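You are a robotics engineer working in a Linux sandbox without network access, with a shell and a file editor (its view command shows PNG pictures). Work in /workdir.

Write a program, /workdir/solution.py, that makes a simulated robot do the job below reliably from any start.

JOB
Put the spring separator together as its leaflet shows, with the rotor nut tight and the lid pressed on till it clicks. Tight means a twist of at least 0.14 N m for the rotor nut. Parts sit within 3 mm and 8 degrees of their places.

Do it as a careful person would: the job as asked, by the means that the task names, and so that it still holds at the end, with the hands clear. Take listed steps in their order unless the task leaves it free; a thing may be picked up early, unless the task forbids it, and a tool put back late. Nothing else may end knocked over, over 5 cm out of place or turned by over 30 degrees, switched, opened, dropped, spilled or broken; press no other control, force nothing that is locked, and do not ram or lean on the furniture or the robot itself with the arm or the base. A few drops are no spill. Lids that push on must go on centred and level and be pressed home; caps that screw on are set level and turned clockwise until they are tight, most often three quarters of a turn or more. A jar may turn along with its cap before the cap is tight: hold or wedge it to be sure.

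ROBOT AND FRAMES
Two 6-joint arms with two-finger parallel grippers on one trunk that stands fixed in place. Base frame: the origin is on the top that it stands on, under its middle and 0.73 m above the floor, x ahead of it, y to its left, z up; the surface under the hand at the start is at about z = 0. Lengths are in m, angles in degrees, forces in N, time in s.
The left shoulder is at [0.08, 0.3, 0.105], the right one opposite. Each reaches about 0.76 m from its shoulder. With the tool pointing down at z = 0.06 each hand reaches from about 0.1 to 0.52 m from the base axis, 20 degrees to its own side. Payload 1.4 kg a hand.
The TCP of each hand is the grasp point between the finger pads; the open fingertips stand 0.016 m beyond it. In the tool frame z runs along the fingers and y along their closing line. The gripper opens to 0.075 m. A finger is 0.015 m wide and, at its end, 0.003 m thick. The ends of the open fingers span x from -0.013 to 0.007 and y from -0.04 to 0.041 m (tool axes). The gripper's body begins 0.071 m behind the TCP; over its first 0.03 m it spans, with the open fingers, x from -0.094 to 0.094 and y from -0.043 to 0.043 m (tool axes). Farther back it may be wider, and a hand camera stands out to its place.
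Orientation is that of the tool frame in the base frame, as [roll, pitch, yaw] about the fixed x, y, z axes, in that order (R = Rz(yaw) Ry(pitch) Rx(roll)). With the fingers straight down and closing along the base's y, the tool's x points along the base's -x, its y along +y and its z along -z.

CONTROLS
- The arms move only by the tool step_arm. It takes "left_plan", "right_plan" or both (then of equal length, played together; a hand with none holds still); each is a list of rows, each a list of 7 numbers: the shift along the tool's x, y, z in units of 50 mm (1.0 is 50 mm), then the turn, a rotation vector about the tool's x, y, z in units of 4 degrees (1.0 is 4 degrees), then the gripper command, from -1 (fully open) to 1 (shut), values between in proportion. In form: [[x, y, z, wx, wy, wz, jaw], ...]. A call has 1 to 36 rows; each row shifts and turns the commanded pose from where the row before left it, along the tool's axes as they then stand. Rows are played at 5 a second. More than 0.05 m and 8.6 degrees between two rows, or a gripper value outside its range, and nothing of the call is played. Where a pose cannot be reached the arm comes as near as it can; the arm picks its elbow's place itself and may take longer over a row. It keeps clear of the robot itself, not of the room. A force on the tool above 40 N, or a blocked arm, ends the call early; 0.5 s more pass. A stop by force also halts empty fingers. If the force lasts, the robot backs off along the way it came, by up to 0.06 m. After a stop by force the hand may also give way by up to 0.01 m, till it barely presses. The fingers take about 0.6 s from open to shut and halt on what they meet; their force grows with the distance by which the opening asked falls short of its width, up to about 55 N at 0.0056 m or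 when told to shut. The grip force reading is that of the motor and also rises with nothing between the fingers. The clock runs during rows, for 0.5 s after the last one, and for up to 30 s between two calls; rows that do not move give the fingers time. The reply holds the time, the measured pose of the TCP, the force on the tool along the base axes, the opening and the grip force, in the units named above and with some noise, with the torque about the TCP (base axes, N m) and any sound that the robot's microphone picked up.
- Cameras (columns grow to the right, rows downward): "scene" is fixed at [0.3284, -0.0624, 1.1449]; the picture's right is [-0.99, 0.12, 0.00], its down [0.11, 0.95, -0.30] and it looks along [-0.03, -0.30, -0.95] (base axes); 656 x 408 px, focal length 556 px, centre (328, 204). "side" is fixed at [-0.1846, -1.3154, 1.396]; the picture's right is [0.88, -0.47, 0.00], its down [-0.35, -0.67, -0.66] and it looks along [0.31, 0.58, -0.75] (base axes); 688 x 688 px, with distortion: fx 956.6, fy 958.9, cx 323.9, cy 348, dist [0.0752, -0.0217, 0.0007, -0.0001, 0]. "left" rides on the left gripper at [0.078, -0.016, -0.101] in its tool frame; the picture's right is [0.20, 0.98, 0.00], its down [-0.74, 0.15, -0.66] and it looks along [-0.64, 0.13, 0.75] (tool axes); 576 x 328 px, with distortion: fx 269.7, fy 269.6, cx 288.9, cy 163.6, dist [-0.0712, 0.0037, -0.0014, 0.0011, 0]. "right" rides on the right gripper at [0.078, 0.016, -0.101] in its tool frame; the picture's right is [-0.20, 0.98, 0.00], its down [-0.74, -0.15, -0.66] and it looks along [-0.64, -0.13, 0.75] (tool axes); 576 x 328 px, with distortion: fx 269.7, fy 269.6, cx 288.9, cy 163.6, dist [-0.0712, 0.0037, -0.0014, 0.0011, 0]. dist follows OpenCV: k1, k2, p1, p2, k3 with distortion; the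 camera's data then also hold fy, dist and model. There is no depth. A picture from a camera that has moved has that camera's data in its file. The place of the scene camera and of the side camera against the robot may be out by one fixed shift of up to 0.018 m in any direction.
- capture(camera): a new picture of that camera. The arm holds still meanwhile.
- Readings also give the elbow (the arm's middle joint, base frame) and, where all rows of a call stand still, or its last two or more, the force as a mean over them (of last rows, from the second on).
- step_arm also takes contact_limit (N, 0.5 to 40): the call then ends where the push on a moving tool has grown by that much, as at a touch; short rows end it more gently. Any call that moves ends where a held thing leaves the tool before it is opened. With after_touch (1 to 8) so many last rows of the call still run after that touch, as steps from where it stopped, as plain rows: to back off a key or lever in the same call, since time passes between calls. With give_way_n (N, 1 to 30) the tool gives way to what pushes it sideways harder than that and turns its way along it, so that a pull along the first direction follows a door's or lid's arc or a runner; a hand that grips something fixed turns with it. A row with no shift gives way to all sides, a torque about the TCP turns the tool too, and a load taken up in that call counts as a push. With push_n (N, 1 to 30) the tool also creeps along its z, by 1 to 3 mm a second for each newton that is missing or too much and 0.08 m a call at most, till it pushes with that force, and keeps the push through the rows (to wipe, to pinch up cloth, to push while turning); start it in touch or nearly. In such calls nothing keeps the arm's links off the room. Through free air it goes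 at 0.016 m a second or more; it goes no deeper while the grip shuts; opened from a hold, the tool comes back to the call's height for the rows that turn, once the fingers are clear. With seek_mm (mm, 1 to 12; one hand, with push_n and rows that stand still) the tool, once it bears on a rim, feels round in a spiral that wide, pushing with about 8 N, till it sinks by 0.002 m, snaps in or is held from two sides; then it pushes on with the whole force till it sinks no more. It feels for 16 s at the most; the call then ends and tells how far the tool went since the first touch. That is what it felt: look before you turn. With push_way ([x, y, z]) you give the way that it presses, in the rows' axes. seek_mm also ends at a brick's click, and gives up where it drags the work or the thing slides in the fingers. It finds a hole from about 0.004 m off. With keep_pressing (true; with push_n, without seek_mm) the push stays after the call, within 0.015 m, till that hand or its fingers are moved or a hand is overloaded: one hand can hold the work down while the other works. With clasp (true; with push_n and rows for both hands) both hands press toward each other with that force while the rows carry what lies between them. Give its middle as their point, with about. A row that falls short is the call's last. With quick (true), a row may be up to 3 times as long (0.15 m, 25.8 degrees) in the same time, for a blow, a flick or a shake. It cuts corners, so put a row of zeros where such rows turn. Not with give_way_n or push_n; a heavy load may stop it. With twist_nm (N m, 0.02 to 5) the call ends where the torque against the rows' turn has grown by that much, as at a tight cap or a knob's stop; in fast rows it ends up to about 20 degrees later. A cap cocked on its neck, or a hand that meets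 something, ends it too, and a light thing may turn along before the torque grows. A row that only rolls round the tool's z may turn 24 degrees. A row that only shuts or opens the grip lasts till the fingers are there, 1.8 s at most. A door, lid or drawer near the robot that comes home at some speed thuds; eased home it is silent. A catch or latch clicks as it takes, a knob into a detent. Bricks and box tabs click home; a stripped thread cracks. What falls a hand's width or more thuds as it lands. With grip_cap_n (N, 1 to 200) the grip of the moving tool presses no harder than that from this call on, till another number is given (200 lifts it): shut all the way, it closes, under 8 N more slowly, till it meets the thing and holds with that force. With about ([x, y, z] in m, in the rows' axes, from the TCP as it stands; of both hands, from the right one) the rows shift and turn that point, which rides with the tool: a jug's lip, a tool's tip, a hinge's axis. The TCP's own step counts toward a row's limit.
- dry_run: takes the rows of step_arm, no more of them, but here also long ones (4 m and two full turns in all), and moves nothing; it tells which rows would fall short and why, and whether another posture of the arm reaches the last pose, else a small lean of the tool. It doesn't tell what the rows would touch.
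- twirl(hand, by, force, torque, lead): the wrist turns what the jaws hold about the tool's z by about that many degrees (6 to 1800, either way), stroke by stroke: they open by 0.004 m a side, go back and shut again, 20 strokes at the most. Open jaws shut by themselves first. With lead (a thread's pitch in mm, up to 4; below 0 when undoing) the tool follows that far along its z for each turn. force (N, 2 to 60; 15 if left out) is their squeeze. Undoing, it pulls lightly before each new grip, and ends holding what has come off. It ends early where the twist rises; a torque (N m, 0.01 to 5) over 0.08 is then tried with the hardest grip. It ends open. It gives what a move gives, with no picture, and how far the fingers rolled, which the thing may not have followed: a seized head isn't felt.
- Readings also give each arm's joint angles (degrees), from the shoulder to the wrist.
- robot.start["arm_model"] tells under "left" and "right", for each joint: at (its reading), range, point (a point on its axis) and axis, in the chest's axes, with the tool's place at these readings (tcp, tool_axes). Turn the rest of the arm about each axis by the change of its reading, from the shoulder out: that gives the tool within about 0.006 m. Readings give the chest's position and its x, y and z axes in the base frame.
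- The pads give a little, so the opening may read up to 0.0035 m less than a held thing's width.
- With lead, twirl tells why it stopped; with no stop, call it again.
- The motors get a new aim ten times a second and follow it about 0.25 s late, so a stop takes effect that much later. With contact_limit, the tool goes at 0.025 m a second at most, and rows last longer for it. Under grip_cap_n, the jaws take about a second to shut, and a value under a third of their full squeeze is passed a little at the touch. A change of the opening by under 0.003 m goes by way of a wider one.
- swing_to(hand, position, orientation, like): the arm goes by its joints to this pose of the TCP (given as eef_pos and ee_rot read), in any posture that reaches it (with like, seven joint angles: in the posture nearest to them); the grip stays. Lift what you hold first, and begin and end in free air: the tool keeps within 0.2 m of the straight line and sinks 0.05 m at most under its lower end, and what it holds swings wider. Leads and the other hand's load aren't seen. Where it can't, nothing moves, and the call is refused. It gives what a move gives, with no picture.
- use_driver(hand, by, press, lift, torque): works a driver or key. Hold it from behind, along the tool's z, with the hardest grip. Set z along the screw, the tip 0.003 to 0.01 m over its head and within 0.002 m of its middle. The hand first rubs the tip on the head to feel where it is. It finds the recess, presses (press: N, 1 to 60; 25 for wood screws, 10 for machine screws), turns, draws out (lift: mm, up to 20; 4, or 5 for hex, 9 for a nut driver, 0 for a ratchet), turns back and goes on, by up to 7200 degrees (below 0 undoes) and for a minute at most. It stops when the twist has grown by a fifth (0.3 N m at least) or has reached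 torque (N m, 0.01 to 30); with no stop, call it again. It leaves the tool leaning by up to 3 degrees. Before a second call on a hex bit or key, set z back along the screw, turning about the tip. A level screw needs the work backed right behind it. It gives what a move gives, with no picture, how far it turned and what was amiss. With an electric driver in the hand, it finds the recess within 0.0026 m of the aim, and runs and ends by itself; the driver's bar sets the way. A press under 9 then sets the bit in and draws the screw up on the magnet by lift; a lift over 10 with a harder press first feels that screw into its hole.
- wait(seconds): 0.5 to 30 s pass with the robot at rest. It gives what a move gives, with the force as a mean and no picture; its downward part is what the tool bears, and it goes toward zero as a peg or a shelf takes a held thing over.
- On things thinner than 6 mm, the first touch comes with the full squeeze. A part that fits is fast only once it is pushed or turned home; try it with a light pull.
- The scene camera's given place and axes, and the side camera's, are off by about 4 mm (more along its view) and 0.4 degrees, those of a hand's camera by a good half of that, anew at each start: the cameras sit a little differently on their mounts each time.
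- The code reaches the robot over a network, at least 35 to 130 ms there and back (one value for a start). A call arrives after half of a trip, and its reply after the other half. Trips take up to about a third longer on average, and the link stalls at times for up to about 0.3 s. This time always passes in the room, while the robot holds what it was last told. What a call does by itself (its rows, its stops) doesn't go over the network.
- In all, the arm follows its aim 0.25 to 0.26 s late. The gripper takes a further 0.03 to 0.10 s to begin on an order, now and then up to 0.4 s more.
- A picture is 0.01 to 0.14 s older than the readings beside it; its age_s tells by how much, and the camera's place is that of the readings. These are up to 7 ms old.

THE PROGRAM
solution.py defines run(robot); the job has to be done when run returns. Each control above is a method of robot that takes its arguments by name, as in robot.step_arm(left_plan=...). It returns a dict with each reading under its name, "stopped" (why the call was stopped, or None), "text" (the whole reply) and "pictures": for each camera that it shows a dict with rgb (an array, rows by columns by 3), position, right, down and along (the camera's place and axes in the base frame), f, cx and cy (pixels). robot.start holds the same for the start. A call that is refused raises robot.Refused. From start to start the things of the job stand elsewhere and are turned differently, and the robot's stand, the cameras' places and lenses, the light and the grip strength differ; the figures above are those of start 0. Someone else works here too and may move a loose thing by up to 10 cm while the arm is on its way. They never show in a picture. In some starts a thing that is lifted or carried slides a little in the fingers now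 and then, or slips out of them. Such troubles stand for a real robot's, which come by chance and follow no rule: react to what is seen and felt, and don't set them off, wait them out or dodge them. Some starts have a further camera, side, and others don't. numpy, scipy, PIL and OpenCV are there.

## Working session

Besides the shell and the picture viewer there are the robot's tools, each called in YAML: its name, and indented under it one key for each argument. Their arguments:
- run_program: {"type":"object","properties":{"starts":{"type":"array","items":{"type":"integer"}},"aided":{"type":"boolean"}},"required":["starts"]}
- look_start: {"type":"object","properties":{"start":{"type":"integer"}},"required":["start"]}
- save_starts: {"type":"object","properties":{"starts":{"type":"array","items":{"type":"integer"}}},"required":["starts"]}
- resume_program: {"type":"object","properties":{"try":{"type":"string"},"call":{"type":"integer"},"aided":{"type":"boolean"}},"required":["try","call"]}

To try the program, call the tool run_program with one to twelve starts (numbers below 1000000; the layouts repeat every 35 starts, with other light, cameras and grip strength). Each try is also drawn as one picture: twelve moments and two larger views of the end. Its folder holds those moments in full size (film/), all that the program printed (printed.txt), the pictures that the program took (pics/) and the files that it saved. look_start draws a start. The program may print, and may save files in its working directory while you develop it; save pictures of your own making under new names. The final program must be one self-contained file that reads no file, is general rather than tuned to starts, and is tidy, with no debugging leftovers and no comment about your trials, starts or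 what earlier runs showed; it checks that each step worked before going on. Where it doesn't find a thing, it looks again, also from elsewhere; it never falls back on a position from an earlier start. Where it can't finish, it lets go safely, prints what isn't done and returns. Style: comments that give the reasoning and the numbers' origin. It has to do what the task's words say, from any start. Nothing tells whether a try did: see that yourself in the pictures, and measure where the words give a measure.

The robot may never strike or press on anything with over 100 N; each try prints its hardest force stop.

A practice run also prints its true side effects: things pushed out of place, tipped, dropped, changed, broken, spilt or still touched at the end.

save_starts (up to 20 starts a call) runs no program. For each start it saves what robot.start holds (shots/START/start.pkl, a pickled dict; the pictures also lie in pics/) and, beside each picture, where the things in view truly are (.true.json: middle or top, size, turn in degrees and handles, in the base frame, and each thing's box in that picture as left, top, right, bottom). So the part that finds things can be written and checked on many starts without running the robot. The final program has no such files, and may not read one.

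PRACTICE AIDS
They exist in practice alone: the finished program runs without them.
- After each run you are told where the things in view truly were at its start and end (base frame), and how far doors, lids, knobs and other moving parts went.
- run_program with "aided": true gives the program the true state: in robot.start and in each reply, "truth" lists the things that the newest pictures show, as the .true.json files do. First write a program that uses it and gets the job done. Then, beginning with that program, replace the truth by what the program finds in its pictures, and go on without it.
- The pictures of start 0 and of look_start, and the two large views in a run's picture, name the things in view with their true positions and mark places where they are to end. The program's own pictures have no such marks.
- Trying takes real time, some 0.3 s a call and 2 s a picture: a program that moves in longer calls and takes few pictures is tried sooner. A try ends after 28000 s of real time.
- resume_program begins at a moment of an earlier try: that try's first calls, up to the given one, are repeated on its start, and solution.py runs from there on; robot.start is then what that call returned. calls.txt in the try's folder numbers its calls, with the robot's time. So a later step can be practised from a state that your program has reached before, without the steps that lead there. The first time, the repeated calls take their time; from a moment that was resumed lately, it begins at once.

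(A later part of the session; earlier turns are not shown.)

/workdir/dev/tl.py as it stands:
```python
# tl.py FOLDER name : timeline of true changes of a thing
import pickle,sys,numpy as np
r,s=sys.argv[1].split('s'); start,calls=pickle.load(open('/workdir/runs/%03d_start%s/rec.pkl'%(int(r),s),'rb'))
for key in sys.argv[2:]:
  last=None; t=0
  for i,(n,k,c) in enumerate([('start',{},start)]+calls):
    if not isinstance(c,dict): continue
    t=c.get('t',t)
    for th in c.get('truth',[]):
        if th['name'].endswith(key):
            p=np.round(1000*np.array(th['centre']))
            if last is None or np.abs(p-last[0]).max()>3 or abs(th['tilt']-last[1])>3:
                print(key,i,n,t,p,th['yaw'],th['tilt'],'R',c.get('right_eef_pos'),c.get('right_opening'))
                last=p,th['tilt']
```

```bash
cd /workdir/dev; grep -n "ERRAND\|SETBACK\|^verify\|^square\|^released\|REPLY\|^search " ../runs/034_start113/log.txt | cut -c1-190; python3 tl.py 34s113 drum gate | cut -c1-120 | head -50
```

```text
11:search scene drum [0.54 0.53] (array([ 374., -274.,   31.]), np.float64(1.0), False)
17:ERRAND right drum seat w 24 gap 40 down 0.92 cam 108 t 396.3
24:search right drum [0.59] (array([ 374., -272.,   31.]), np.float64(-1.0), False)
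30:ERRAND right drum (array([151., -42.,  40.]), np.float64(-1.0)) w 5 gap 21 down 0.79 cam -36 t 406.1
53:ERRAND right drum (array([108.,  80.,   0.]), np.float64(0.0)) w 21.5 gap 37.5 down 1.00 cam 52 t 446.0
62:REPLY stopped in row 10 (right hand): the held thing left the tool; the commanded pose is now the measured one {'stopped in row 10 (right hand)': 'the held thing left the tool; the comman
63:SETBACK the drum slipped out 
72:search scene drum [0.8] (array([211.,  90.,  31.]), np.float64(-0.0), False)
77:ERRAND right drum (array([108.,  80.,   0.]), np.float64(0.0)) w 21.5 gap 37.5 down 1.00 cam 52 t 480.3
83:search right drum [0.56] (array([212.,  92.,  31.]), np.float64(-0.0), False)
87:ERRAND right drum (array([108.,  80.,   0.]), np.float64(0.0)) w 21.5 gap 37.5 down 1.00 cam 52 t 497.9
103:ERRAND right drum seat w 24 gap 40 down 0.97 cam 122 t 537.4
118:ERRAND right drum seat w 24 gap 40 down 0.97 cam 123 t 549.3
169:released drum [-0.48  0.39  0.66  0.41 -0.01 -0.08]
171:ERRAND right chute gate seat w 21.6 gap 37.6 down 0.87 cam 13 t 615.4
180:search right chute gate [] None
181:SETBACK the chute gate is not where it was 
196:search scene chute gate [0.5] (array([ 451., -288.,    6.]), np.float64(0.0), False)
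200:ERRAND right chute gate seat w 21.6 gap 37.6 down 0.87 cam 149 t 629.7
206:search right chute gate [0.63 0.42] (array([ 452., -287.,    6.]), np.float64(0.0), False)
209:ERRAND right chute gate seat w 21.6 gap 37.6 down 0.87 cam 149 t 637.9
259:released chute gate [-0.81  0.54  0.12 -1.92 -7.95  1.08]
263:verify chute gate True [ -1.34   0.55  -1.53  -0.83 -12.06   0.38]
265:square [ -1.34   0.55  -1.53  -0.83 -12.06   0.38] (27.2, np.float64(-0.9335804264972019))
273:verify chute gate True [-0.19 -0.53 -0.57  3.74 -0.58 -0.25]
275:ERRAND right lid seat w 32 gap 48 down 0.92 cam 94 t 696.0
299:REPLY None {'heard': 'snap'} open 30.8
304:released lid [-0.1  -0.57  0.57 -0.06  0.1  -0.  ]
306:ERRAND right hopper seat w 56 gap 72 down 0.92 cam 111 t 724.9
330:released hopper [-0.52 -0.31 -0.13  0.06 -0.03 -0.  ]
339:verify chute gate True [ 1.1  -1.27 -0.2   1.11 -2.03 -2.02]
drum 0 start 0.0 [386. 116.  31.] -117.0 0 R [0.3974, -0.2975, 0.1208] 0.0749
drum 259 capture 0.0 [ 367. -283.   31.] 92.0 180 R None None
drum 269 step_arm 428.3 [ 360. -288.   32.] 99.0 179 R [0.3834, -0.3522, 0.061] 0.0035
drum 270 step_arm 430.1 [ 357. -288.   55.] 99.0 178 R [0.3808, -0.3524, 0.0838] 0.0035
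drum 272 step_arm 437.0 [137. -15.  73.] 62.0 109 R [0.1367, -0.0916, 0.0889] 0.0035
drum 274 step_arm 439.4 [136. -14.  67.] 60.0 108 R [0.133, -0.0887, 0.0875] 0.0035
drum 276 step_arm 441.4 [137. -12.  42.] 60.0 108 R [0.134, -0.0867, 0.063] 0.0035
drum 279 step_arm 444.3 [137. -13.  31.] 57.0 90 R [0.1311, -0.0848, 0.0599] 0.0195
drum 280 step_arm 446.0 [136. -17.  31.] 54.0 90 R [0.1445, -0.0938, 0.0876] 0.0195
drum 288 step_arm 465.5 [137. -15.  55.] 53.0 90 R [0.1532, 0.0116, 0.0563] 0.0218
drum 290 step_arm 468.8 [206.  82.  31.] 40.0 90 R [0.1617, 0.0553, 0.1402] 0.0
drum 305 step_arm 523.1 [208.  83.  56.] 40.0 90 R [0.2327, 0.1068, 0.0608] 0.0218
drum 307 step_arm 528.6 [132.  79.  68.] 0.0 29 R [0.1722, 0.0739, 0.0783] 0.0218
drum 309 step_arm 530.3 [132.  82.  46.] 0.0 27 R [0.1714, 0.077, 0.0561] 0.0218
drum 313 step_arm 533.7 [134.  86.  45.] 0.0 26 R [0.1732, 0.0802, 0.0546] 0.0218
drum 315 step_arm 535.6 [131.  80.  40.] 11.0 9 R [0.1742, 0.0813, 0.0577] 0.0378
drum 316 step_arm 537.4 [124.  73.  50.] 3.0 18 R [0.1681, 0.057, 0.0788] 0.0378
drum 318 step_arm 542.0 [120.  76.  31.] 4.0 0 R [0.1366, -0.0407, 0.1191] 0.0378
drum 330 step_arm 565.4 [120.  75.  53.] 4.0 1 R [0.1669, 0.0708, 0.0705] 0.0238
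drum 332 step_arm 570.8 [296. -70. 146.] -90.0 10 R [0.2956, -0.1162, 0.1679] 0.0238
drum 334 step_arm 573.5 [296. -68. 152.] -90.0 1 R [0.2965, -0.1166, 0.166] 0.0238
drum 337 step_arm 576.8 [297. -67. 115.] -90.0 1 R [0.2965, -0.1144, 0.129] 0.0238
drum 341 step_arm 579.6 [297. -67. 110.] -90.0 1 R [0.2971, -0.1157, 0.1237] 0.0238
drum 345 step_arm 582.8 [301. -65. 109.] -90.0 1 R [0.2997, -0.1128, 0.1222] 0.0238
drum 348 step_arm 592.5 [297. -66. 114.] -90.0 1 R [0.297, -0.1148, 0.128] 0.0238
drum 352 step_arm 595.3 [297. -68. 110.] -90.0 1 R [0.2972, -0.1163, 0.1236] 0.0238
drum 356 step_arm 605.9 [298. -67. 116.] -90.0 0 R [0.2977, -0.1148, 0.1294] 0.0238
drum 359 step_arm 607.9 [298. -67. 111.] -90.0 1 R [0.2976, -0.115, 0.1251] 0.0238
drum 361 step_arm 609.7 [298. -64. 106.] -90.0 0 R [0.2973, -0.1122, 0.1191] 0.0238
drum 362 step_arm 610.6 [298. -64. 101.] -90.0 0 R [0.2973, -0.1117, 0.1145] 0.0238
gate 0 start 0.0 [ 431. -227.    6.] 89.0 90 R [0.3974, -0.2975, 0.1208] 0.0749
gate 368 step_arm 621.0 [ 444. -297.    6.] 89.0 90 R [0.4331, -0.2028, 0.0539] 0.0371
gate 382 step_arm 650.4 [ 442. -297.   31.] 168.0 90 R [0.4424, -0.2857, 0.0427] 0.0207
gate 384 step_arm 656.1 [ 300. -101.  150.] 90.0 0 R [0.3053, -0.1143, 0.1649] 0.0207
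gate 387 step_arm 658.2 [ 299. -101.  145.] 90.0 1 R [0.3041, -0.1135, 0.159] 0.0207
gate 390 step_arm 660.4 [ 300. -100.  141.] 90.0 1 R [0.3052, -0.1124, 0.1548] 0.0207
gate 392 step_arm 665.3 [ 298. -100.  135.] 89.0 0 R [0.3032, -0.1129, 0.1488] 0.0207
gate 399 step_arm 670.5 [ 299. -100.  124.] 90.0 0 R [0.3051, -0.1133, 0.1385] 0.0207
gate 402 step_arm 673.2 [299. -98. 117.] 90.0 14 R [0.3045, -0.1139, 0.1367] 0.0367
gate 412 step_arm 689.8 [ 299. -101.  117.] 91.0 2 R [0.2946, -0.1037, 0.1382] 0.0109
```

```bash
cd /workdir; ls; ls runs | tail -5; wc -l src/*.py; cat dev/final.py; cat dev/build.sh
```

```text
dev
pics
runs
shots
solution.py
src
src_ctx10
src_ctx12a
src_ctx4
src_ctx5
src_ctx6
src_ctx7
src_ctx8
src_ctx9
start0
032_start130
032_start134
033_start110
033_start113
034_start113
    97 src/p1_math.py
   206 src/p2_shapes.py
   286 src/p3_view.py
   337 src/p4_arm.py
   200 src/p5_world.py
   244 src/p6_look.py
   371 src/p7_plan.py
   562 src/p8_work.py
   103 src/p9_debug.py
  2406 total
"""Strip the debugging from src/ and write the finished program."""
import glob, re, sys
text = ''.join(open(f).read() for f in sorted(glob.glob('/workdir/src/p[1-8]*.py')))
text = re.sub(r"    def log\(self, what\):\n.*\n.*\n\n", "", text)
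out = [l for l in text.split('\n') if not re.match(r"\s*(self\.)?(log|checkpoint)\(|\s*if .*: log\(", l)]
text = '\n'.join(out)
old = """def main(robot, fitter=None):
    if not fitter:
        fitter = Fitter(robot)
        fitter.take_stock()
"""
assert old in text
text = text.replace(old, "def run(robot):\n    fitter = Fitter(robot)\n    fitter.take_stock()\n").rstrip('\n') + '\n'
for word in ('traceback', 'extra(', 'truth', 'pickle', 'checkpoint', ' log(\'', 'open(\''):
    assert word not in text, word
open('/workdir/dev/fin.py', 'w').write(text)
if len(sys.argv) > 1:
    open('/workdir/solution.py', 'w').write(text)
print(len(text.split('\n')), 'lines; longest', max(map(len, text.split('\n'))))
#!/bin/bash
cd /workdir; cat src/p[0-9]*.py $1 > dev/sol.py; cp dev/sol.py solution.py
```

```bash
cd /workdir/dev; python3 final.py write; sed -n 1,600p fin.py
```

```text
2269 lines; longest 121
"""Put the spring separator together: cup, rotor, nut, drum, gate, lid, hopper.

The program keeps a model of every part and fits it to the edges in its
pictures. The same fits tell how far each arm truly is from its readings, which
is what lets it enter fits of under a millimetre.

Lengths are in mm and angles in degrees, except in the calls to the robot.
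Poses are 4 x 4 matrices; most helpers also take stacks of them.
"""
from functools import cached_property
from itertools import product
from typing import NamedTuple

import cv2
import numpy as np
from scipy.sparse.csgraph import dijkstra
from scipy.spatial import ConvexHull
from scipy.spatial.distance import cdist
from scipy.spatial.transform import Rotation

X, Y, Z = np.eye(3)


class Setback(Exception):
    """A step did not work; the caller may look again and retry."""


# ---------------------------------------------------------------- poses

def motion(twist):
    """The pose with this shift (first three) and rotation vector (last three)."""
    twist = np.asarray(twist, float)
    T = np.zeros(twist.shape[:-1] + (4, 4))
    turns = Rotation.from_rotvec(twist[..., 3:].reshape(-1, 3), degrees=True)
    T[..., :3, :3] = turns.as_matrix().reshape(twist.shape[:-1] + (3, 3))
    T[..., :3, 3] = twist[..., :3]
    T[..., 3, 3] = 1
    return T


def twist_of(T):
    turns = Rotation.from_matrix(T[..., :3, :3].reshape(-1, 3, 3)).as_rotvec(degrees=True)
    return np.concatenate([T[..., :3, 3], turns.reshape(T.shape[:-2] + (3,))], -1)


def shift(by):
    by = np.asarray(by, float)
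    return motion(np.concatenate([by, 0 * by], -1))


def turn(axis, angle):
    by = np.asarray(angle, float)[..., None] * axis
    return motion(np.concatenate([0 * by, by], -1))


def frame(axes, metres):
    """The pose with these three axes (rounded, so made square again) at this place."""
    T = shift(1000 * np.asarray(metres))
    T[:3, :3] = Rotation.from_matrix(np.transpose(axes)).as_matrix()
    return T


def inverse(T):
    return np.linalg.inv(T)


def apply(T, points):
    return points @ np.swapaxes(T[..., :3, :3], -1, -2) + T[..., None, :3, 3]


def length(v):
    return np.linalg.norm(v, axis=-1)


def unit(v):
    return v / np.maximum(length(v), 1e-12)[..., None]


def angle_between(a, b):
    return np.degrees(np.arccos(np.clip((a * b).sum(-1), -1, 1)))


def between(A, B, parts):
    """Poses on the straight way from A to B, at these parts of it."""
    step = twist_of(inverse(A) @ B)
    return A @ motion(np.multiply.outer(parts, step))


def adjoint(T):
    """Takes a small twist in T's own frame to the frame that T is given in."""
    R = T[:3, :3]
    return np.block([[R, np.radians(np.cross(T[:3, 3], R.T).T)], [np.zeros((3, 3)), R]])


DOWN = turn(Y, 180)  # fingers down, closing along y, the camera toward -x


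# ---------------------------------------------------------------- shapes

class Shape:
    """Turned profiles and convex blocks, with points along their sharp edges."""

    def __init__(self, pitch=2.0):
        self.pitch = pitch
        self.points, self.tangents = np.zeros((0, 3)), np.zeros((0, 3))
        self.cones = np.zeros((0, 6))  # centre x, y, then r, z at both ends
        self.profiles, self.blocks = [], []
        self.low, self.high = np.full(3, np.inf), np.full(3, -np.inf)
        self.telltale = -np.inf  # of a thing that is nearly round, only the edges beyond this x tell its turn

    def _edge(self, points, tangents):
        self.points = np.vstack([self.points, points])
        self.tangents = np.vstack([self.tangents, np.broadcast_to(tangents, points.shape)])

    def _enclose(self, corners):
        self.low = np.minimum(self.low, np.min(corners, 0))
        self.high = np.maximum(self.high, np.max(corners, 0))

    def lines(self, corners):
        for a, b in zip(np.array(corners[:-1], float), np.array(corners[1:], float)):
            n = max(1, round(length(b - a) / self.pitch))
            self._edge(a + np.outer((np.arange(n) + 0.5) / n, b - a), unit(b - a))
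        return self

    def loop(self, corners):
        return self.lines(corners + corners[:1])

    def turned(self, profile, at=(0, 0), smooth=(), gap=0):
        """A closed (r, z) profile; its corners are edges, but for `smooth` ones and a `gap` toward +x."""
        self.profiles.append((np.array(at), np.array(profile, float)))
        for i, ((r, z), end) in enumerate(zip(profile, profile[1:] + profile[:1])):
            self._enclose([(at[0] - r, at[1] - r, z), (at[0] + r, at[1] + r, z)])
            if r or end[0]:
                self.cones = np.vstack([self.cones, [*at, r, z, *end]])
            if r and i not in smooth:
                n = max(12, round(2 * np.pi * r / self.pitch))
                a = np.radians(gap + (360 - 2 * gap) * (np.arange(n) + 0.5) / n)
                self._edge(np.c_[at[0] + r * np.cos(a), at[1] + r * np.sin(a), z + 0 * a],
                           np.c_[-np.sin(a), np.cos(a), 0 * a])
        return self

    def block(self, corners):
        self._enclose(corners)
        self.blocks.append(np.unique(ConvexHull(corners).equations.round(6), axis=0))
        return self

    def box(self, xs, ys, zs, yaw=0):
        corners = apply(turn(Z, yaw), np.array([(x, y, z) for x in xs for y in ys for z in zs], float))
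        for i in range(8):
            for bit in (1, 2, 4):
                if not i & bit:
                    self.lines([corners[i], corners[i + bit]])
        return self.block(corners)

    @property
    def middle(self):
        return (self.low + self.high) / 2

    @property
    def size(self):
        return self.high - self.low

    @property
    def radius(self):
        return length(self.size) / 2

    def resting(self, T):
        """The shape turned like T, on the table with its middle over the origin."""
        x, y, _ = apply(T, self.middle[None])[0]
        rims = apply(T, self.cones[:, [0, 1, 3]])[:, 2] - self.cones[:, 2] * length(T[2, :2])
        return shift([-x, -y, -np.r_[rims, apply(T, self.points)[:, 2]].min()]) @ T

    def edges(self, eye):
        """The sharp edges and the flanks of the round walls, as seen from `eye`."""
        points, tangents = [self.points], [self.tangents]
        for x, y, r0, z0, r1, z1 in self.cones[self.cones[:, 5] - self.cones[:, 3] > 2]:
            slope = (r1 - r0) / (z1 - z0)
            cosine = (r0 + slope * (eye[2] - z0)) / np.hypot(eye[0] - x, eye[1] - y)
            if abs(cosine) < 1:
                z = np.arange(z0 + self.pitch / 2, z1, self.pitch) - z0
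                for a in np.arctan2(eye[1] - y, eye[0] - x) + np.arccos(cosine) * np.array([-1, 1]):
                    out = np.array([np.cos(a), np.sin(a), 0])
                    points.append([x, y, z0] + r0 * out + np.outer(z, Z + slope * out))
                    tangents.append(np.tile(unit(Z + slope * out), (len(z), 1)))
        return np.vstack(points), np.vstack(tangents)

    def hides(self, eye, points):
        """Which points have this shape between them and the eye."""
        way, far = unit(points - eye), length(points - eye) - 0.8
        hidden = np.zeros(len(points), bool)
        with np.errstate(all='ignore'):
            for x, y, r0, z0, r1, z1 in self.cones:
                ex, ey = eye[0] - x, eye[1] - y
                if z0 == z1:
                    t = (z0 - eye[2]) / way[:, 2]
                    r = np.hypot(ex + t * way[:, 0], ey + t * way[:, 1])
                    hidden |= (t > 0) & (t < far) & ((r - r0) * (r - r1) < 0)
                    continue
                slope = (r1 - r0) / (z1 - z0)
                r = r0 + slope * (eye[2] - z0)
                a = 1 - (1 + slope ** 2) * way[:, 2] ** 2
                b = way @ [ex, ey, -slope * r]
                root = np.sqrt(b * b - a * (ex * ex + ey * ey - r * r))
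                for t in ((-b - root) / a, (-b + root) / a):
                    z = eye[2] + t * way[:, 2]
                    hidden |= (t > 0) & (t < far) & ((z - z0) * (z - z1) < 0)
            for planes in self.blocks:
                slant = way @ planes[:, :3].T
                t = -(planes[:, :3] @ eye + planes[:, 3]) / slant
                enter, leave = np.where(slant < 0, t, 0).max(1), np.where(slant > 0, t, np.inf).min(1)
                hidden |= (enter < leave) & (enter < far)
        return hidden

    def distance(self, points, within=np.inf):
        """How far the points are outside the shape (negative inside), up to `within`."""
        best = np.full(len(points), within, float)
        x, y, z = points.T
        for at, a in self.profiles:
            r = np.hypot(x - at[0], y - at[1])
            near = np.maximum(r - a[:, 0].max(), z - a[:, 1].max()) < best
            out, up = r[near] - a[:, :1], z[near] - a[:, 1:]
            run, rise = (np.roll(a, -1, 0) - a).T[..., None]
            along = np.clip((out * run + up * rise) / (run ** 2 + rise ** 2), 0, 1)
            inside = (((up >= 0) != (up >= rise)) & ((run * up - rise * out) * rise > 0)).sum(0) % 2
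            apart = np.hypot(out - along * run, up - along * rise).min(0)
            best[near] = np.minimum(best[near], apart * (1 - 2 * inside))
        for planes in self.blocks:
            d = planes[:, :3] @ points.T + planes[:, 3:]
            best = np.minimum(best, np.sqrt((np.maximum(d, 0) ** 2).sum(0)) + np.minimum(d.max(0), 0))
        return best


# The sizes were measured on the parts by fitting these models to close pictures
# from many sides. Each model stands upright, with z = 0 at its foot.

def base_shape():
    """The origin is under the shaft; +x points to the cup's ring and the notch."""
    s = Shape().box((-54.2, 134.2), (-51.6, 51.6), (0, 5.5))
    s.turned([(0, 5.5), (47, 5.5), (47, 78), (42.7, 78), (41, 76), (41, 70), (0, 70)], smooth=(4,), gap=12)
    for y in (-1, 1):
        s.lines([(41.9, 8.1 * y, 78), (46.2, 8.9 * y, 78)])
        for x in (-45.3, 125.3):
            s.turned([(0, 5.5), (3.5, 5.5), (3.5, 8.5), (0, 8.5)], at=(x, 42.7 * y), smooth=(1,))
    s.turned([(26, 5.5), (30.5, 5.5), (30.5, 12), (27.5, 12), (26, 10)], at=(98, 0), smooth=(3,))
    s.turned([(0, 70), (9, 70), (9, 73), (0, 73)])
    s.box((-4, 4), (-4, 4), (73, 95))
    return s.turned([(0, 95), (3, 95), (3, 108.8), (0, 108.8)])


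def cup_shape():
    return Shape().turned([(0, 0), (24.6, 0), (27.5, 55), (24.4, 55), (21.5, 3), (0, 3)], smooth=(4,))


def rotor_shape():
    s = Shape(1.5).turned([(0, 0), (32, 0), (32, 3.9), (10, 3.9), (10, 25.8), (0, 25.8)])
    s.loop([(4.36 * x, 4.36 * y, 25.8) for x, y in ((1, 1), (-1, 1), (-1, -1), (1, -1))])
    for yaw in (0, 90, 180, 270):
        s.box((9, 30.9), (-1.4, 1.4), (3.9, 12.7), yaw)
    return s


def nut_shape():
    """A knurled head with a chamfer, on a collar. The far end of its bore doesn't show."""
    return Shape(1.2).turned([(0, 6), (3.25, 6), (3.25, 0), (9.5, 0), (9.5, 3), (12.2, 3), (12.2, 13), (11.4, 14),
                              (3.25, 14), (3.25, 8), (0, 8)], smooth=(1, 4, 9))


def drum_shape():
    """+x runs along the chute; the key sits under its root."""
    s = Shape().turned([(37.5, 0), (40, 0), (40, 62), (37.5, 62)])
    s.box((38, 104), (-12, 12), (26, 47.5)).box((38, 47.1), (-6.6, 6.6), (0, 14))
    s.telltale = 48
    return s.loop([(68 + 2.2 * x, 9.1 * y, 47.5) for x, y in ((1, 1), (-1, 1), (-1, -1), (1, -1))])


def gate_shape():
    """The blade is thin along x and has an eye near its end."""
    s = Shape(1.2).box((-5.6, 5.6), (-10.8, 10.8), (21.7, 37)).box((-1.5, 1.5), (-8.3, 8.3), (0, 21.7))
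    for x in (-1.5, 1.5):
        s.loop([(x, 3.3 * np.cos(a), 6.3 + 3.3 * np.sin(a)) for a in np.arange(12) * np.pi / 6])
    return s


def lid_shape():
    return Shape().turned([(11.3, 0), (36, 0), (36, 7.2), (42, 7.2), (42, 11), (16, 11), (16, 27),
                           (12.5, 27), (11.3, 25.4)], smooth=(0, 2, 7))


def hopper_shape():
    return Shape(1.5).turned([(7.6, 0), (10.2, 0), (10.2, 14.5), (14.8, 14.5), (14.8, 18.6), (28, 36),
                              (28, 46), (24.9, 46), (24.9, 36), (7.6, 18.9)], smooth=(0, 2, 4))


def rest_shape():
    return Shape().box((-19.8, 19.8), (1.75, 17.9), (0, 13.8)).box((-19.8, 19.8), (-17.9, -1.75), (0, 13.8))


def leaflet_shape():
    """An A3 sheet that leans back toward +x on its stand; the origin is under its lower edge."""
    sheet = [(0, -210, 1), (0, 210, 1), (135, 210, 265), (135, -210, 265)]
    return Shape(8).loop(sheet).block(sheet + [(193, -210, 0), (193, 210, 0)])


# ---------------------------------------------------------------- pictures

# Colours as log(red / green), log(blue / green) and log(green), each less the
# table's in the same picture, which takes out the camera's cast and exposure.
# Each entry holds the middle and the spread of the three.
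COLOURS = {
    'blue': ((-0.72, 0.82, -0.6), (0.22, 0.16, 0.8)),
    'orange': ((0.46, -0.65, -0.25), (0.12, 0.35, 0.6)),
    'grey': ((-0.23, 0.27, 0.05), (0.035, 0.045, 0.3)),
    'steel': ((-0.20, 0.24, 0.3), (0.045, 0.055, 0.33)),
    'cream': ((-0.16, 0.135, 0.35), (0.03, 0.04, 0.3)),
    'black': ((-0.18, 0.24, -0.72), (0.055, 0.07, 0.28)),
    'paper': ((-0.20, 0.21, 0.55), (0.04, 0.05, 0.25)),
    'wood': ((0.08, -0.12, -0.15), (0.025, 0.05, 0.4)),
}
FAR = 3000.0  # beyond everything on the table


class View:
    """One picture, taken by `rig` at `joints`. A `pose` is in the camera's frame, a `place` in the base frame."""

    def __init__(self, picture, rig, joints):
        self.rig, self.joints = rig, joints
        self.rgb = picture['rgb'].astype(np.float32)
        self.size = np.array(self.rgb.shape[1::-1])
        self.focal = np.array([picture['f'], picture.get('fy', picture['f'])])
        self.centre = np.array([picture['cx'], picture['cy']]) - 0.5  # counted from a pixel's middle
        self.lens = np.array(picture.get('dist', np.zeros(5)), float)
        self.robot_depth = np.full(self.rgb.shape[:2], FAR, np.float32)
        self.solids = []  # the shapes and poses of the things known, which hide the table
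        self.seen = set()  # the things found in it
        self.tints = {}
        self.refresh()

    def refresh(self):
        """Take up what has been learnt of the camera's errors."""
        self.pose = self.rig.camera(self.joints, self.rig.errors)
        self.from_base = inverse(self.pose)

    def project(self, points):
        depth = np.where(points[..., 2] > 10, points[..., 2], np.nan)
        x, y = points[..., 0] / depth, points[..., 1] / depth
        k1, k2, p1, p2, k3 = self.lens
        r = x * x + y * y
        gain = np.where(r < 3, 1 + r * (k1 + r * (k2 + r * k3)), np.nan)  # the lens model folds back far out
        return np.stack([x * gain + 2 * p1 * x * y + p2 * (r + 2 * x * x),
                         y * gain + 2 * p2 * x * y + p1 * (r + 2 * y * y)], -1) * self.focal + self.centre

    def rays(self, pixels):
        flat = ((np.asarray(pixels, float) - self.centre) / self.focal).reshape(-1, 1, 2)
        flat = cv2.undistortPoints(flat, np.eye(3), self.lens).reshape(-1, 2)
        return unit(np.c_[flat, np.ones(len(flat))])

    def shows(self, points):
        """Which points lie in the picture and not behind the robot."""
        pixels = np.nan_to_num(self.project(points), nan=-1)
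        inside = ((pixels > 3) & (pixels < self.size - 4)).all(-1)
        u, v = np.round(pixels * inside[:, None]).astype(int).T
        return inside & (length(points) < self.robot_depth[v, u])

    def cover_balls(self, centres, radii):
        pixels, far = self.project(centres), length(centres)
        for i in np.argsort(-far):
            if far[i] > 2 * radii[i] and np.isfinite(pixels[i]).all():
                size = radii[i] * self.focal[0] / centres[i, 2]
                cv2.circle(self.robot_depth, tuple(pixels[i].astype(int)), int(size) + 1, float(far[i]), -1)

    def cover_block(self, corners, margin):
        pixels = self.project(corners)
        outline = cv2.convexHull(pixels[np.isfinite(pixels).all(1)].astype(np.int32))
        cv2.fillConvexPoly(self.robot_depth, outline, 0)
        cv2.polylines(self.robot_depth, [outline], True, 0, 2 * margin)

    @cached_property
    def sharp(self):
        """Log brightness, so that an edge counts the same in shade and in sun; 20 keeps the grain of black down."""
        return np.log(cv2.GaussianBlur(self.rgb, (0, 0), 0.6) + 20)

    @cached_property
    def hues(self):
        red, green, blue = np.moveaxis(np.log(cv2.GaussianBlur(self.rgb, (0, 0), 0.9) + 8), -1, 0)
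        hues = np.dstack([red - green, blue - green, green])
        spots = apply(self.from_base, TABLE_GRID)
        spots = spots[self.shows(spots)]
        u, v = np.round(self.project(spots[~hidden_by(self.solids, spots)])).astype(int).T
        found = hues[v, u]
        brown = found[(found[:, 0] - found[:, 1] > 0.3) & (np.abs(found[:, 0] - 0.25) < 0.2)]
        if len(brown) > 10:
            self.rig.table_hue = np.median(brown, 0)
        return hues - np.float32(self.rig.table_hue)

    def tint(self, colour):
        """From 0 to 1, how well each pixel has this colour."""
        if colour not in self.tints:
            middle, spread = np.float32(COLOURS[colour])
            off = (((self.hues - middle) / spread) ** 2).sum(-1)
            self.tints[colour] = np.float32((self.robot_depth == FAR) / (1 + (off / 6) ** 3))
        return self.tints[colour]

    @cached_property
    def ridges(self):
        """From 0 to 1, how clearly an edge crosses each pixel, for eight directions of its normal."""
        image = cv2.GaussianBlur(self.sharp, (0, 0), 0.7)
        gx, gy = cv2.Sobel(image, -1, 1, 0) / 8, cv2.Sobel(image, -1, 0, 1) / 8
        slopes = np.array([length(gx * np.cos(a) + gy * np.sin(a)) for a in np.float32(np.arange(8) * np.pi / 8)])
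        clear = np.maximum(slopes - np.roll(slopes, 4, 0), 0)
        return clear / (clear + 0.04)

    def outline(self, shape, pose, others):
        """The edge points to be seen: on the shape, in the picture, their normals there, and their share of all."""
        eye = inverse(pose)[:3, 3]
        points, tangents = shape.edges(eye)
        # Points closer than two pixels would only repeat each other.
        stride = max(1, round(2 * length(eye - shape.middle) / (shape.pitch * self.focal[0])))
        points, tangents = points[::stride], tangents[::stride]
        keep = np.flatnonzero(~shape.hides(eye, points))
        whole = max(len(keep), 1)
        keep = keep[self.shows(apply(pose, points[keep]))]
        keep = keep[~hidden_by(others, apply(pose, points[keep]))]
        pixels = self.project(apply(pose, points[keep]))
        along = unit(self.project(apply(pose, points[keep] + 0.1 * tangents[keep])) - pixels)
        return points[keep], pixels, np.c_[-along[:, 1], along[:, 0]], len(keep) / whole

    def slopes(self, pose, points, twists):
        """How the points' pixels move with each twist."""
        return 100 * (self.project(apply(pose @ motion(0.01 * twists), points)) - self.project(apply(pose, points)))

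    def sweep(self, thing, pose, others, ways, discount=0):
        """Slide the model to and fro by two twists; gives the best score (0 to 1) and the pose that has it.

        The `discount` keeps a turn that hides the drum's chute from winning for having fewer edges to miss.
        """
        points, pixels, normals, share = self.outline(thing.shape, pose, others)
        if len(points) < 12:
            return 0.0, pose
        weight = min(1, 0.6 + share) * (1 - discount * max(0, 1 - 5 * (points[:, 0] > thing.shape.telltale).mean()))
        some = slice(None, None, 1 + len(points) // 150)
        points, pixels, normals = points[some], pixels[some], normals[some]
        slopes = np.nan_to_num(self.slopes(pose, points, ways))
        first, second = (np.linspace(-1, 1, 2 * int(np.clip(length(slope).mean() / 2, 3, 30)) + 1)  # 2 px steps
                         for slope in slopes)
        moves = first[:, None, None, None] * slopes[0] + second[:, None, None] * slopes[1]

        def sample(maps, layer, at):
            u, v = np.moveaxis((moves + at + 0.5).astype(np.int32), -1, 0)
            return maps[layer, np.clip(v, 0, self.size[1] - 1), np.clip(u, 0, self.size[0] - 1)]

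        # The thing's colour should be on the model beside each edge, and not off it.
        back, sides = inverse(pose), (pixels + 2 * normals, pixels - 2 * normals)
        on = thing.shape.hides(back[:3, 3], apply(back, FAR * self.rays(np.vstack(sides))))
        tints = np.concatenate([sample(self.tint(thing.colour)[None], 0, side) for side in sides], -1)
        colour = tints @ np.where(on, 1 / max(on.sum(), 1), -0.7 / max((~on).sum(), 1))
        way = np.round(np.arctan2(normals[:, 1], normals[:, 0]) * 8 / np.pi).astype(int) % 8
        score = 0.65 * sample(self.ridges, way, pixels).mean(-1) + 0.35 * colour
        i, j = np.unravel_index(score.argmax(), score.shape)
        return weight * float(score.max()), pose @ motion(first[i] * ways[0] + second[j] * ways[1])

    def find_on_table(self, thing, seed, lies, others, reach, swing):
        """The best score and place within `reach` of the seed and a turn of `swing`, in ever finer rounds."""
        place, period = shift(seed) @ lies, thing.period if abs(lies[2, 2]) > 0.99 else 360
        size = thing.shape.radius * self.focal[0] / length(self.pose[:3, 3] - place[:3, 3])
        step = np.clip(300 / size, 2, 15)  # moves the model's rim by five pixels
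        near = 4 * thing.shape.radius / size
        for reach, swing, step in ((reach, swing, 3 * step), (max(reach / 2, near), swing, step),
                                   (near, 0.7 * step, step / 3)):
            count = int(min(swing, period / 2) / step + 0.5)
            pivot = shift((place @ inverse(lies))[:3, 3])
            turned = pivot @ turn(Z, step * np.arange(-count, count + 1)) @ inverse(pivot) @ place
            score, pose = best_of(self.sweep(thing, self.from_base @ T, others, reach * T[:2, :3] @ np.eye(3, 6), 0.12)
                                  for T in turned)
            place = self.pose @ pose
        return score, place

    def find_near(self, thing, pose, others, doubt):
        """The best fit within three standard deviations; `doubt` is the pose's covariance in the thing's frame."""
        points, _, normals, _ = self.outline(thing.shape, pose, others)
        if len(points) < 12:
            return None
        # Search along the ways of being wrong that move the edges most.
        root = np.linalg.cholesky(doubt)
        moves = np.nan_to_num((self.slopes(pose, points, root.T) * normals).sum(-1))
        ways, sizes, _ = np.linalg.svd(moves, full_matrices=False)
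        ways, pixels = 3 * (root @ ways).T, 3 * sizes / np.sqrt(len(points))
        for share, pair, outer in ((1, [0, 1], 2), (0.4, [0, 1], 3), (0.4, [2, 3], 4), (0.15, [0, 1], 5)):
            count = int(min(share * pixels[outer] / 2.5, 5))
            score, pose = best_of(self.sweep(thing, pose @ motion(share * t * ways[outer]), others, share * ways[pair])
                                  for t in np.arange(-count, count + 1) / max(count, 1))
            if pixels[0] < 8:
                break
        return self.align(thing, pose, others, doubt, score)

    def blobs(self, thing, others):
        """Places on the table with much of the thing's colour, the best first."""
        xs, ys = (np.arange(TABLE_GRID[0, i], TABLE_GRID[-1, i], 4) for i in (0, 1))
        height = max(thing.rests[0][2] @ [*thing.shape.middle, 1], 13)  # 13 is over the base's plate and ring
        spots = np.stack(np.meshgrid(xs, ys, height, indexing='ij'), -1).reshape(-1, 3)
        points = apply(self.from_base, spots)
        clear = np.flatnonzero(self.shows(points))
        clear = clear[~hidden_by(others, points[clear])]
        u, v = np.round(self.project(points[clear])).astype(int).T
        plan = np.zeros((len(xs), len(ys)), np.float32)
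        plan.flat[clear] = self.tint(thing.colour)[v, u]
        size = thing.shape.radius / 4
        plan = cv2.GaussianBlur(plan, (0, 0), 0.4 * size) - 0.7 * cv2.GaussianBlur(plan, (0, 0), size)
        window = np.ones((2 * int(0.7 * size) + 1,) * 2)
        peaks = np.flatnonzero((plan == cv2.dilate(plan, window)) & (plan > 0.08))
        return spots[peaks[np.argsort(-plan.flat[peaks])]] * [1, 1, 0]

    def nearest_edges(self, pixels, normals, width):
        """How far along each normal the likeliest edge lies, and how strong it is."""
        t = np.arange(-np.ceil(2.5 * width) - 1, np.ceil(2.5 * width) + 1.01, 0.5)
        profile = 0
        for aside in (-1, 0, 1):
            grid = np.float32((pixels + aside * normals[:, ::-1] * [-1, 1])[:, None] + t[:, None] * normals[:, None])
            profile = profile + cv2.remap(self.sharp, grid, None, cv2.INTER_LINEAR, borderMode=cv2.BORDER_REPLICATE)
        # Back from the log: an edge lies where the plain brightness is half way.
        level = np.exp(profile / 3)
        slope = length((level[:, 2:] - level[:, :-2]) / level.mean(1, keepdims=True))
        before, peak, after, t = slope[:, :-2], slope[:, 1:-1], slope[:, 2:], t[2:-2]
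        merit = np.where((peak >= before) & (peak > after), np.sqrt(peak) * np.exp(-0.5 * (t / width) ** 2), 0)
        pick = np.arange(len(pixels)), merit.argmax(1)
        found = merit[pick] > 0
        bend = np.minimum(before[pick] - 2 * peak[pick] + after[pick], -1e-9)
        return t[pick[1]] + 0.25 * found * (before[pick] - after[pick]) / bend, peak[pick] * found

    def align(self, thing, pose, others, doubt, score):
        """Pull the model onto the picture's edges, to a fraction of a pixel."""
        start, firmness = pose, inverse(doubt)
        for width in (2, 1.5, 1.2, 1, 1):
            points, pixels, normals, share = self.outline(thing.shape, pose, others)
            if len(points) < 12:
                return None
            # The models are true to about half a mm, which from very near is more than a pixel.
            coarse = np.maximum(0.5 * self.focal[0] / length(apply(pose, points)), 1)
            gaps, strength = self.nearest_edges(pixels, normals, width * np.median(coarse))
            gaps /= coarse
            J = np.nan_to_num((self.slopes(pose, points, np.eye(6)) * normals).sum(-1) / coarse).T
            step, home = np.zeros(6), twist_of(inverse(pose) @ start)
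            for _ in range(4):
                weight = np.minimum(strength / 0.12, 1) / (1 + ((gaps - J @ step) / (0.5 * width)) ** 2) / width ** 2
                H, b = J.T @ (J * weight[:, None]), J.T @ (weight * gaps)
                step = np.linalg.solve(H + firmness, b + firmness @ home)
            pose = pose @ motion(step)
        matched = (np.abs(gaps - J @ step) < 0.7) & (strength > 0.03)
        telling = matched[(points[:, 0] > thing.shape.telltale) | thing.seated]
        sure = len(telling) >= min(20, len(points))
        merit = score * min(matched.mean(), 1.3 * telling.mean() if sure else 1)
        # Blur moves an outline by up to a quarter of a mm, which makes the thing seem nearer or farther,
        # and tipped toward the camera: a small one (radius 22) by up to 8 degrees, the drum by a half.
        sight = inverse(pose)[:3, 3] - points.mean(0)
        depth = np.r_[sight, 0, 0, 0] * 0.25 / thing.shape.radius
        tips = adjoint(shift(points.mean(0)))[:, 3:] @ np.cross(unit(sight), np.eye(3)) * (63 / thing.shape.radius) ** 2
        return Fit(self, pose, H, b - H @ step, np.outer(depth, depth) + tips @ tips.T, merit, share, sure)


class Fit(NamedTuple):
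    view: View
    pose: np.ndarray
    H: np.ndarray   # what the edges alone say: a twist x from this pose costs x'Hx - 2b'x
    b: np.ndarray
    slop: np.ndarray  # the covariance of what it may be off by, whatever H says
    merit: float    # right fits have 0.5 to 0.8, wrong ones seldom over 0.35
    share: float    # how much of the thing is in view
    sure: bool      # whether that is enough to tell its turn


def best_of(scored):
    return max(scored, key=lambda pair: pair[0])


def hidden_by(others, points):
    """Which points (camera frame) lie behind one of the other (shape, pose) pairs."""
    hidden, ways = np.zeros(len(points), bool), unit(points)
    for shape, pose in others:
        middle = apply(pose, shape.middle[None])[0]
        near = length(np.cross(ways, middle)) < shape.radius
        if near.any():
            back = inverse(pose)
            hidden[near] |= shape.hides(back[:3, 3], apply(back, points[near]))
    return hidden


# The part of the table that the two arms can reach, every 20 mm.
TABLE_GRID = np.array([(x, y, 0.0) for x in range(-60, 661, 20) for y in range(-720, 501, 20)])


# ---------------------------------------------------------------- cameras and arms

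class Rig:
    """What carries a camera."""
    table_hue = np.array([0.25, -0.33, 4.7])  # the table's colour when it last saw enough of it


class FixedCamera(Rig):
    """The scene or side camera: up to 18 mm and about 0.4 degrees from its given place."""

    def __init__(self, name, picture):
```

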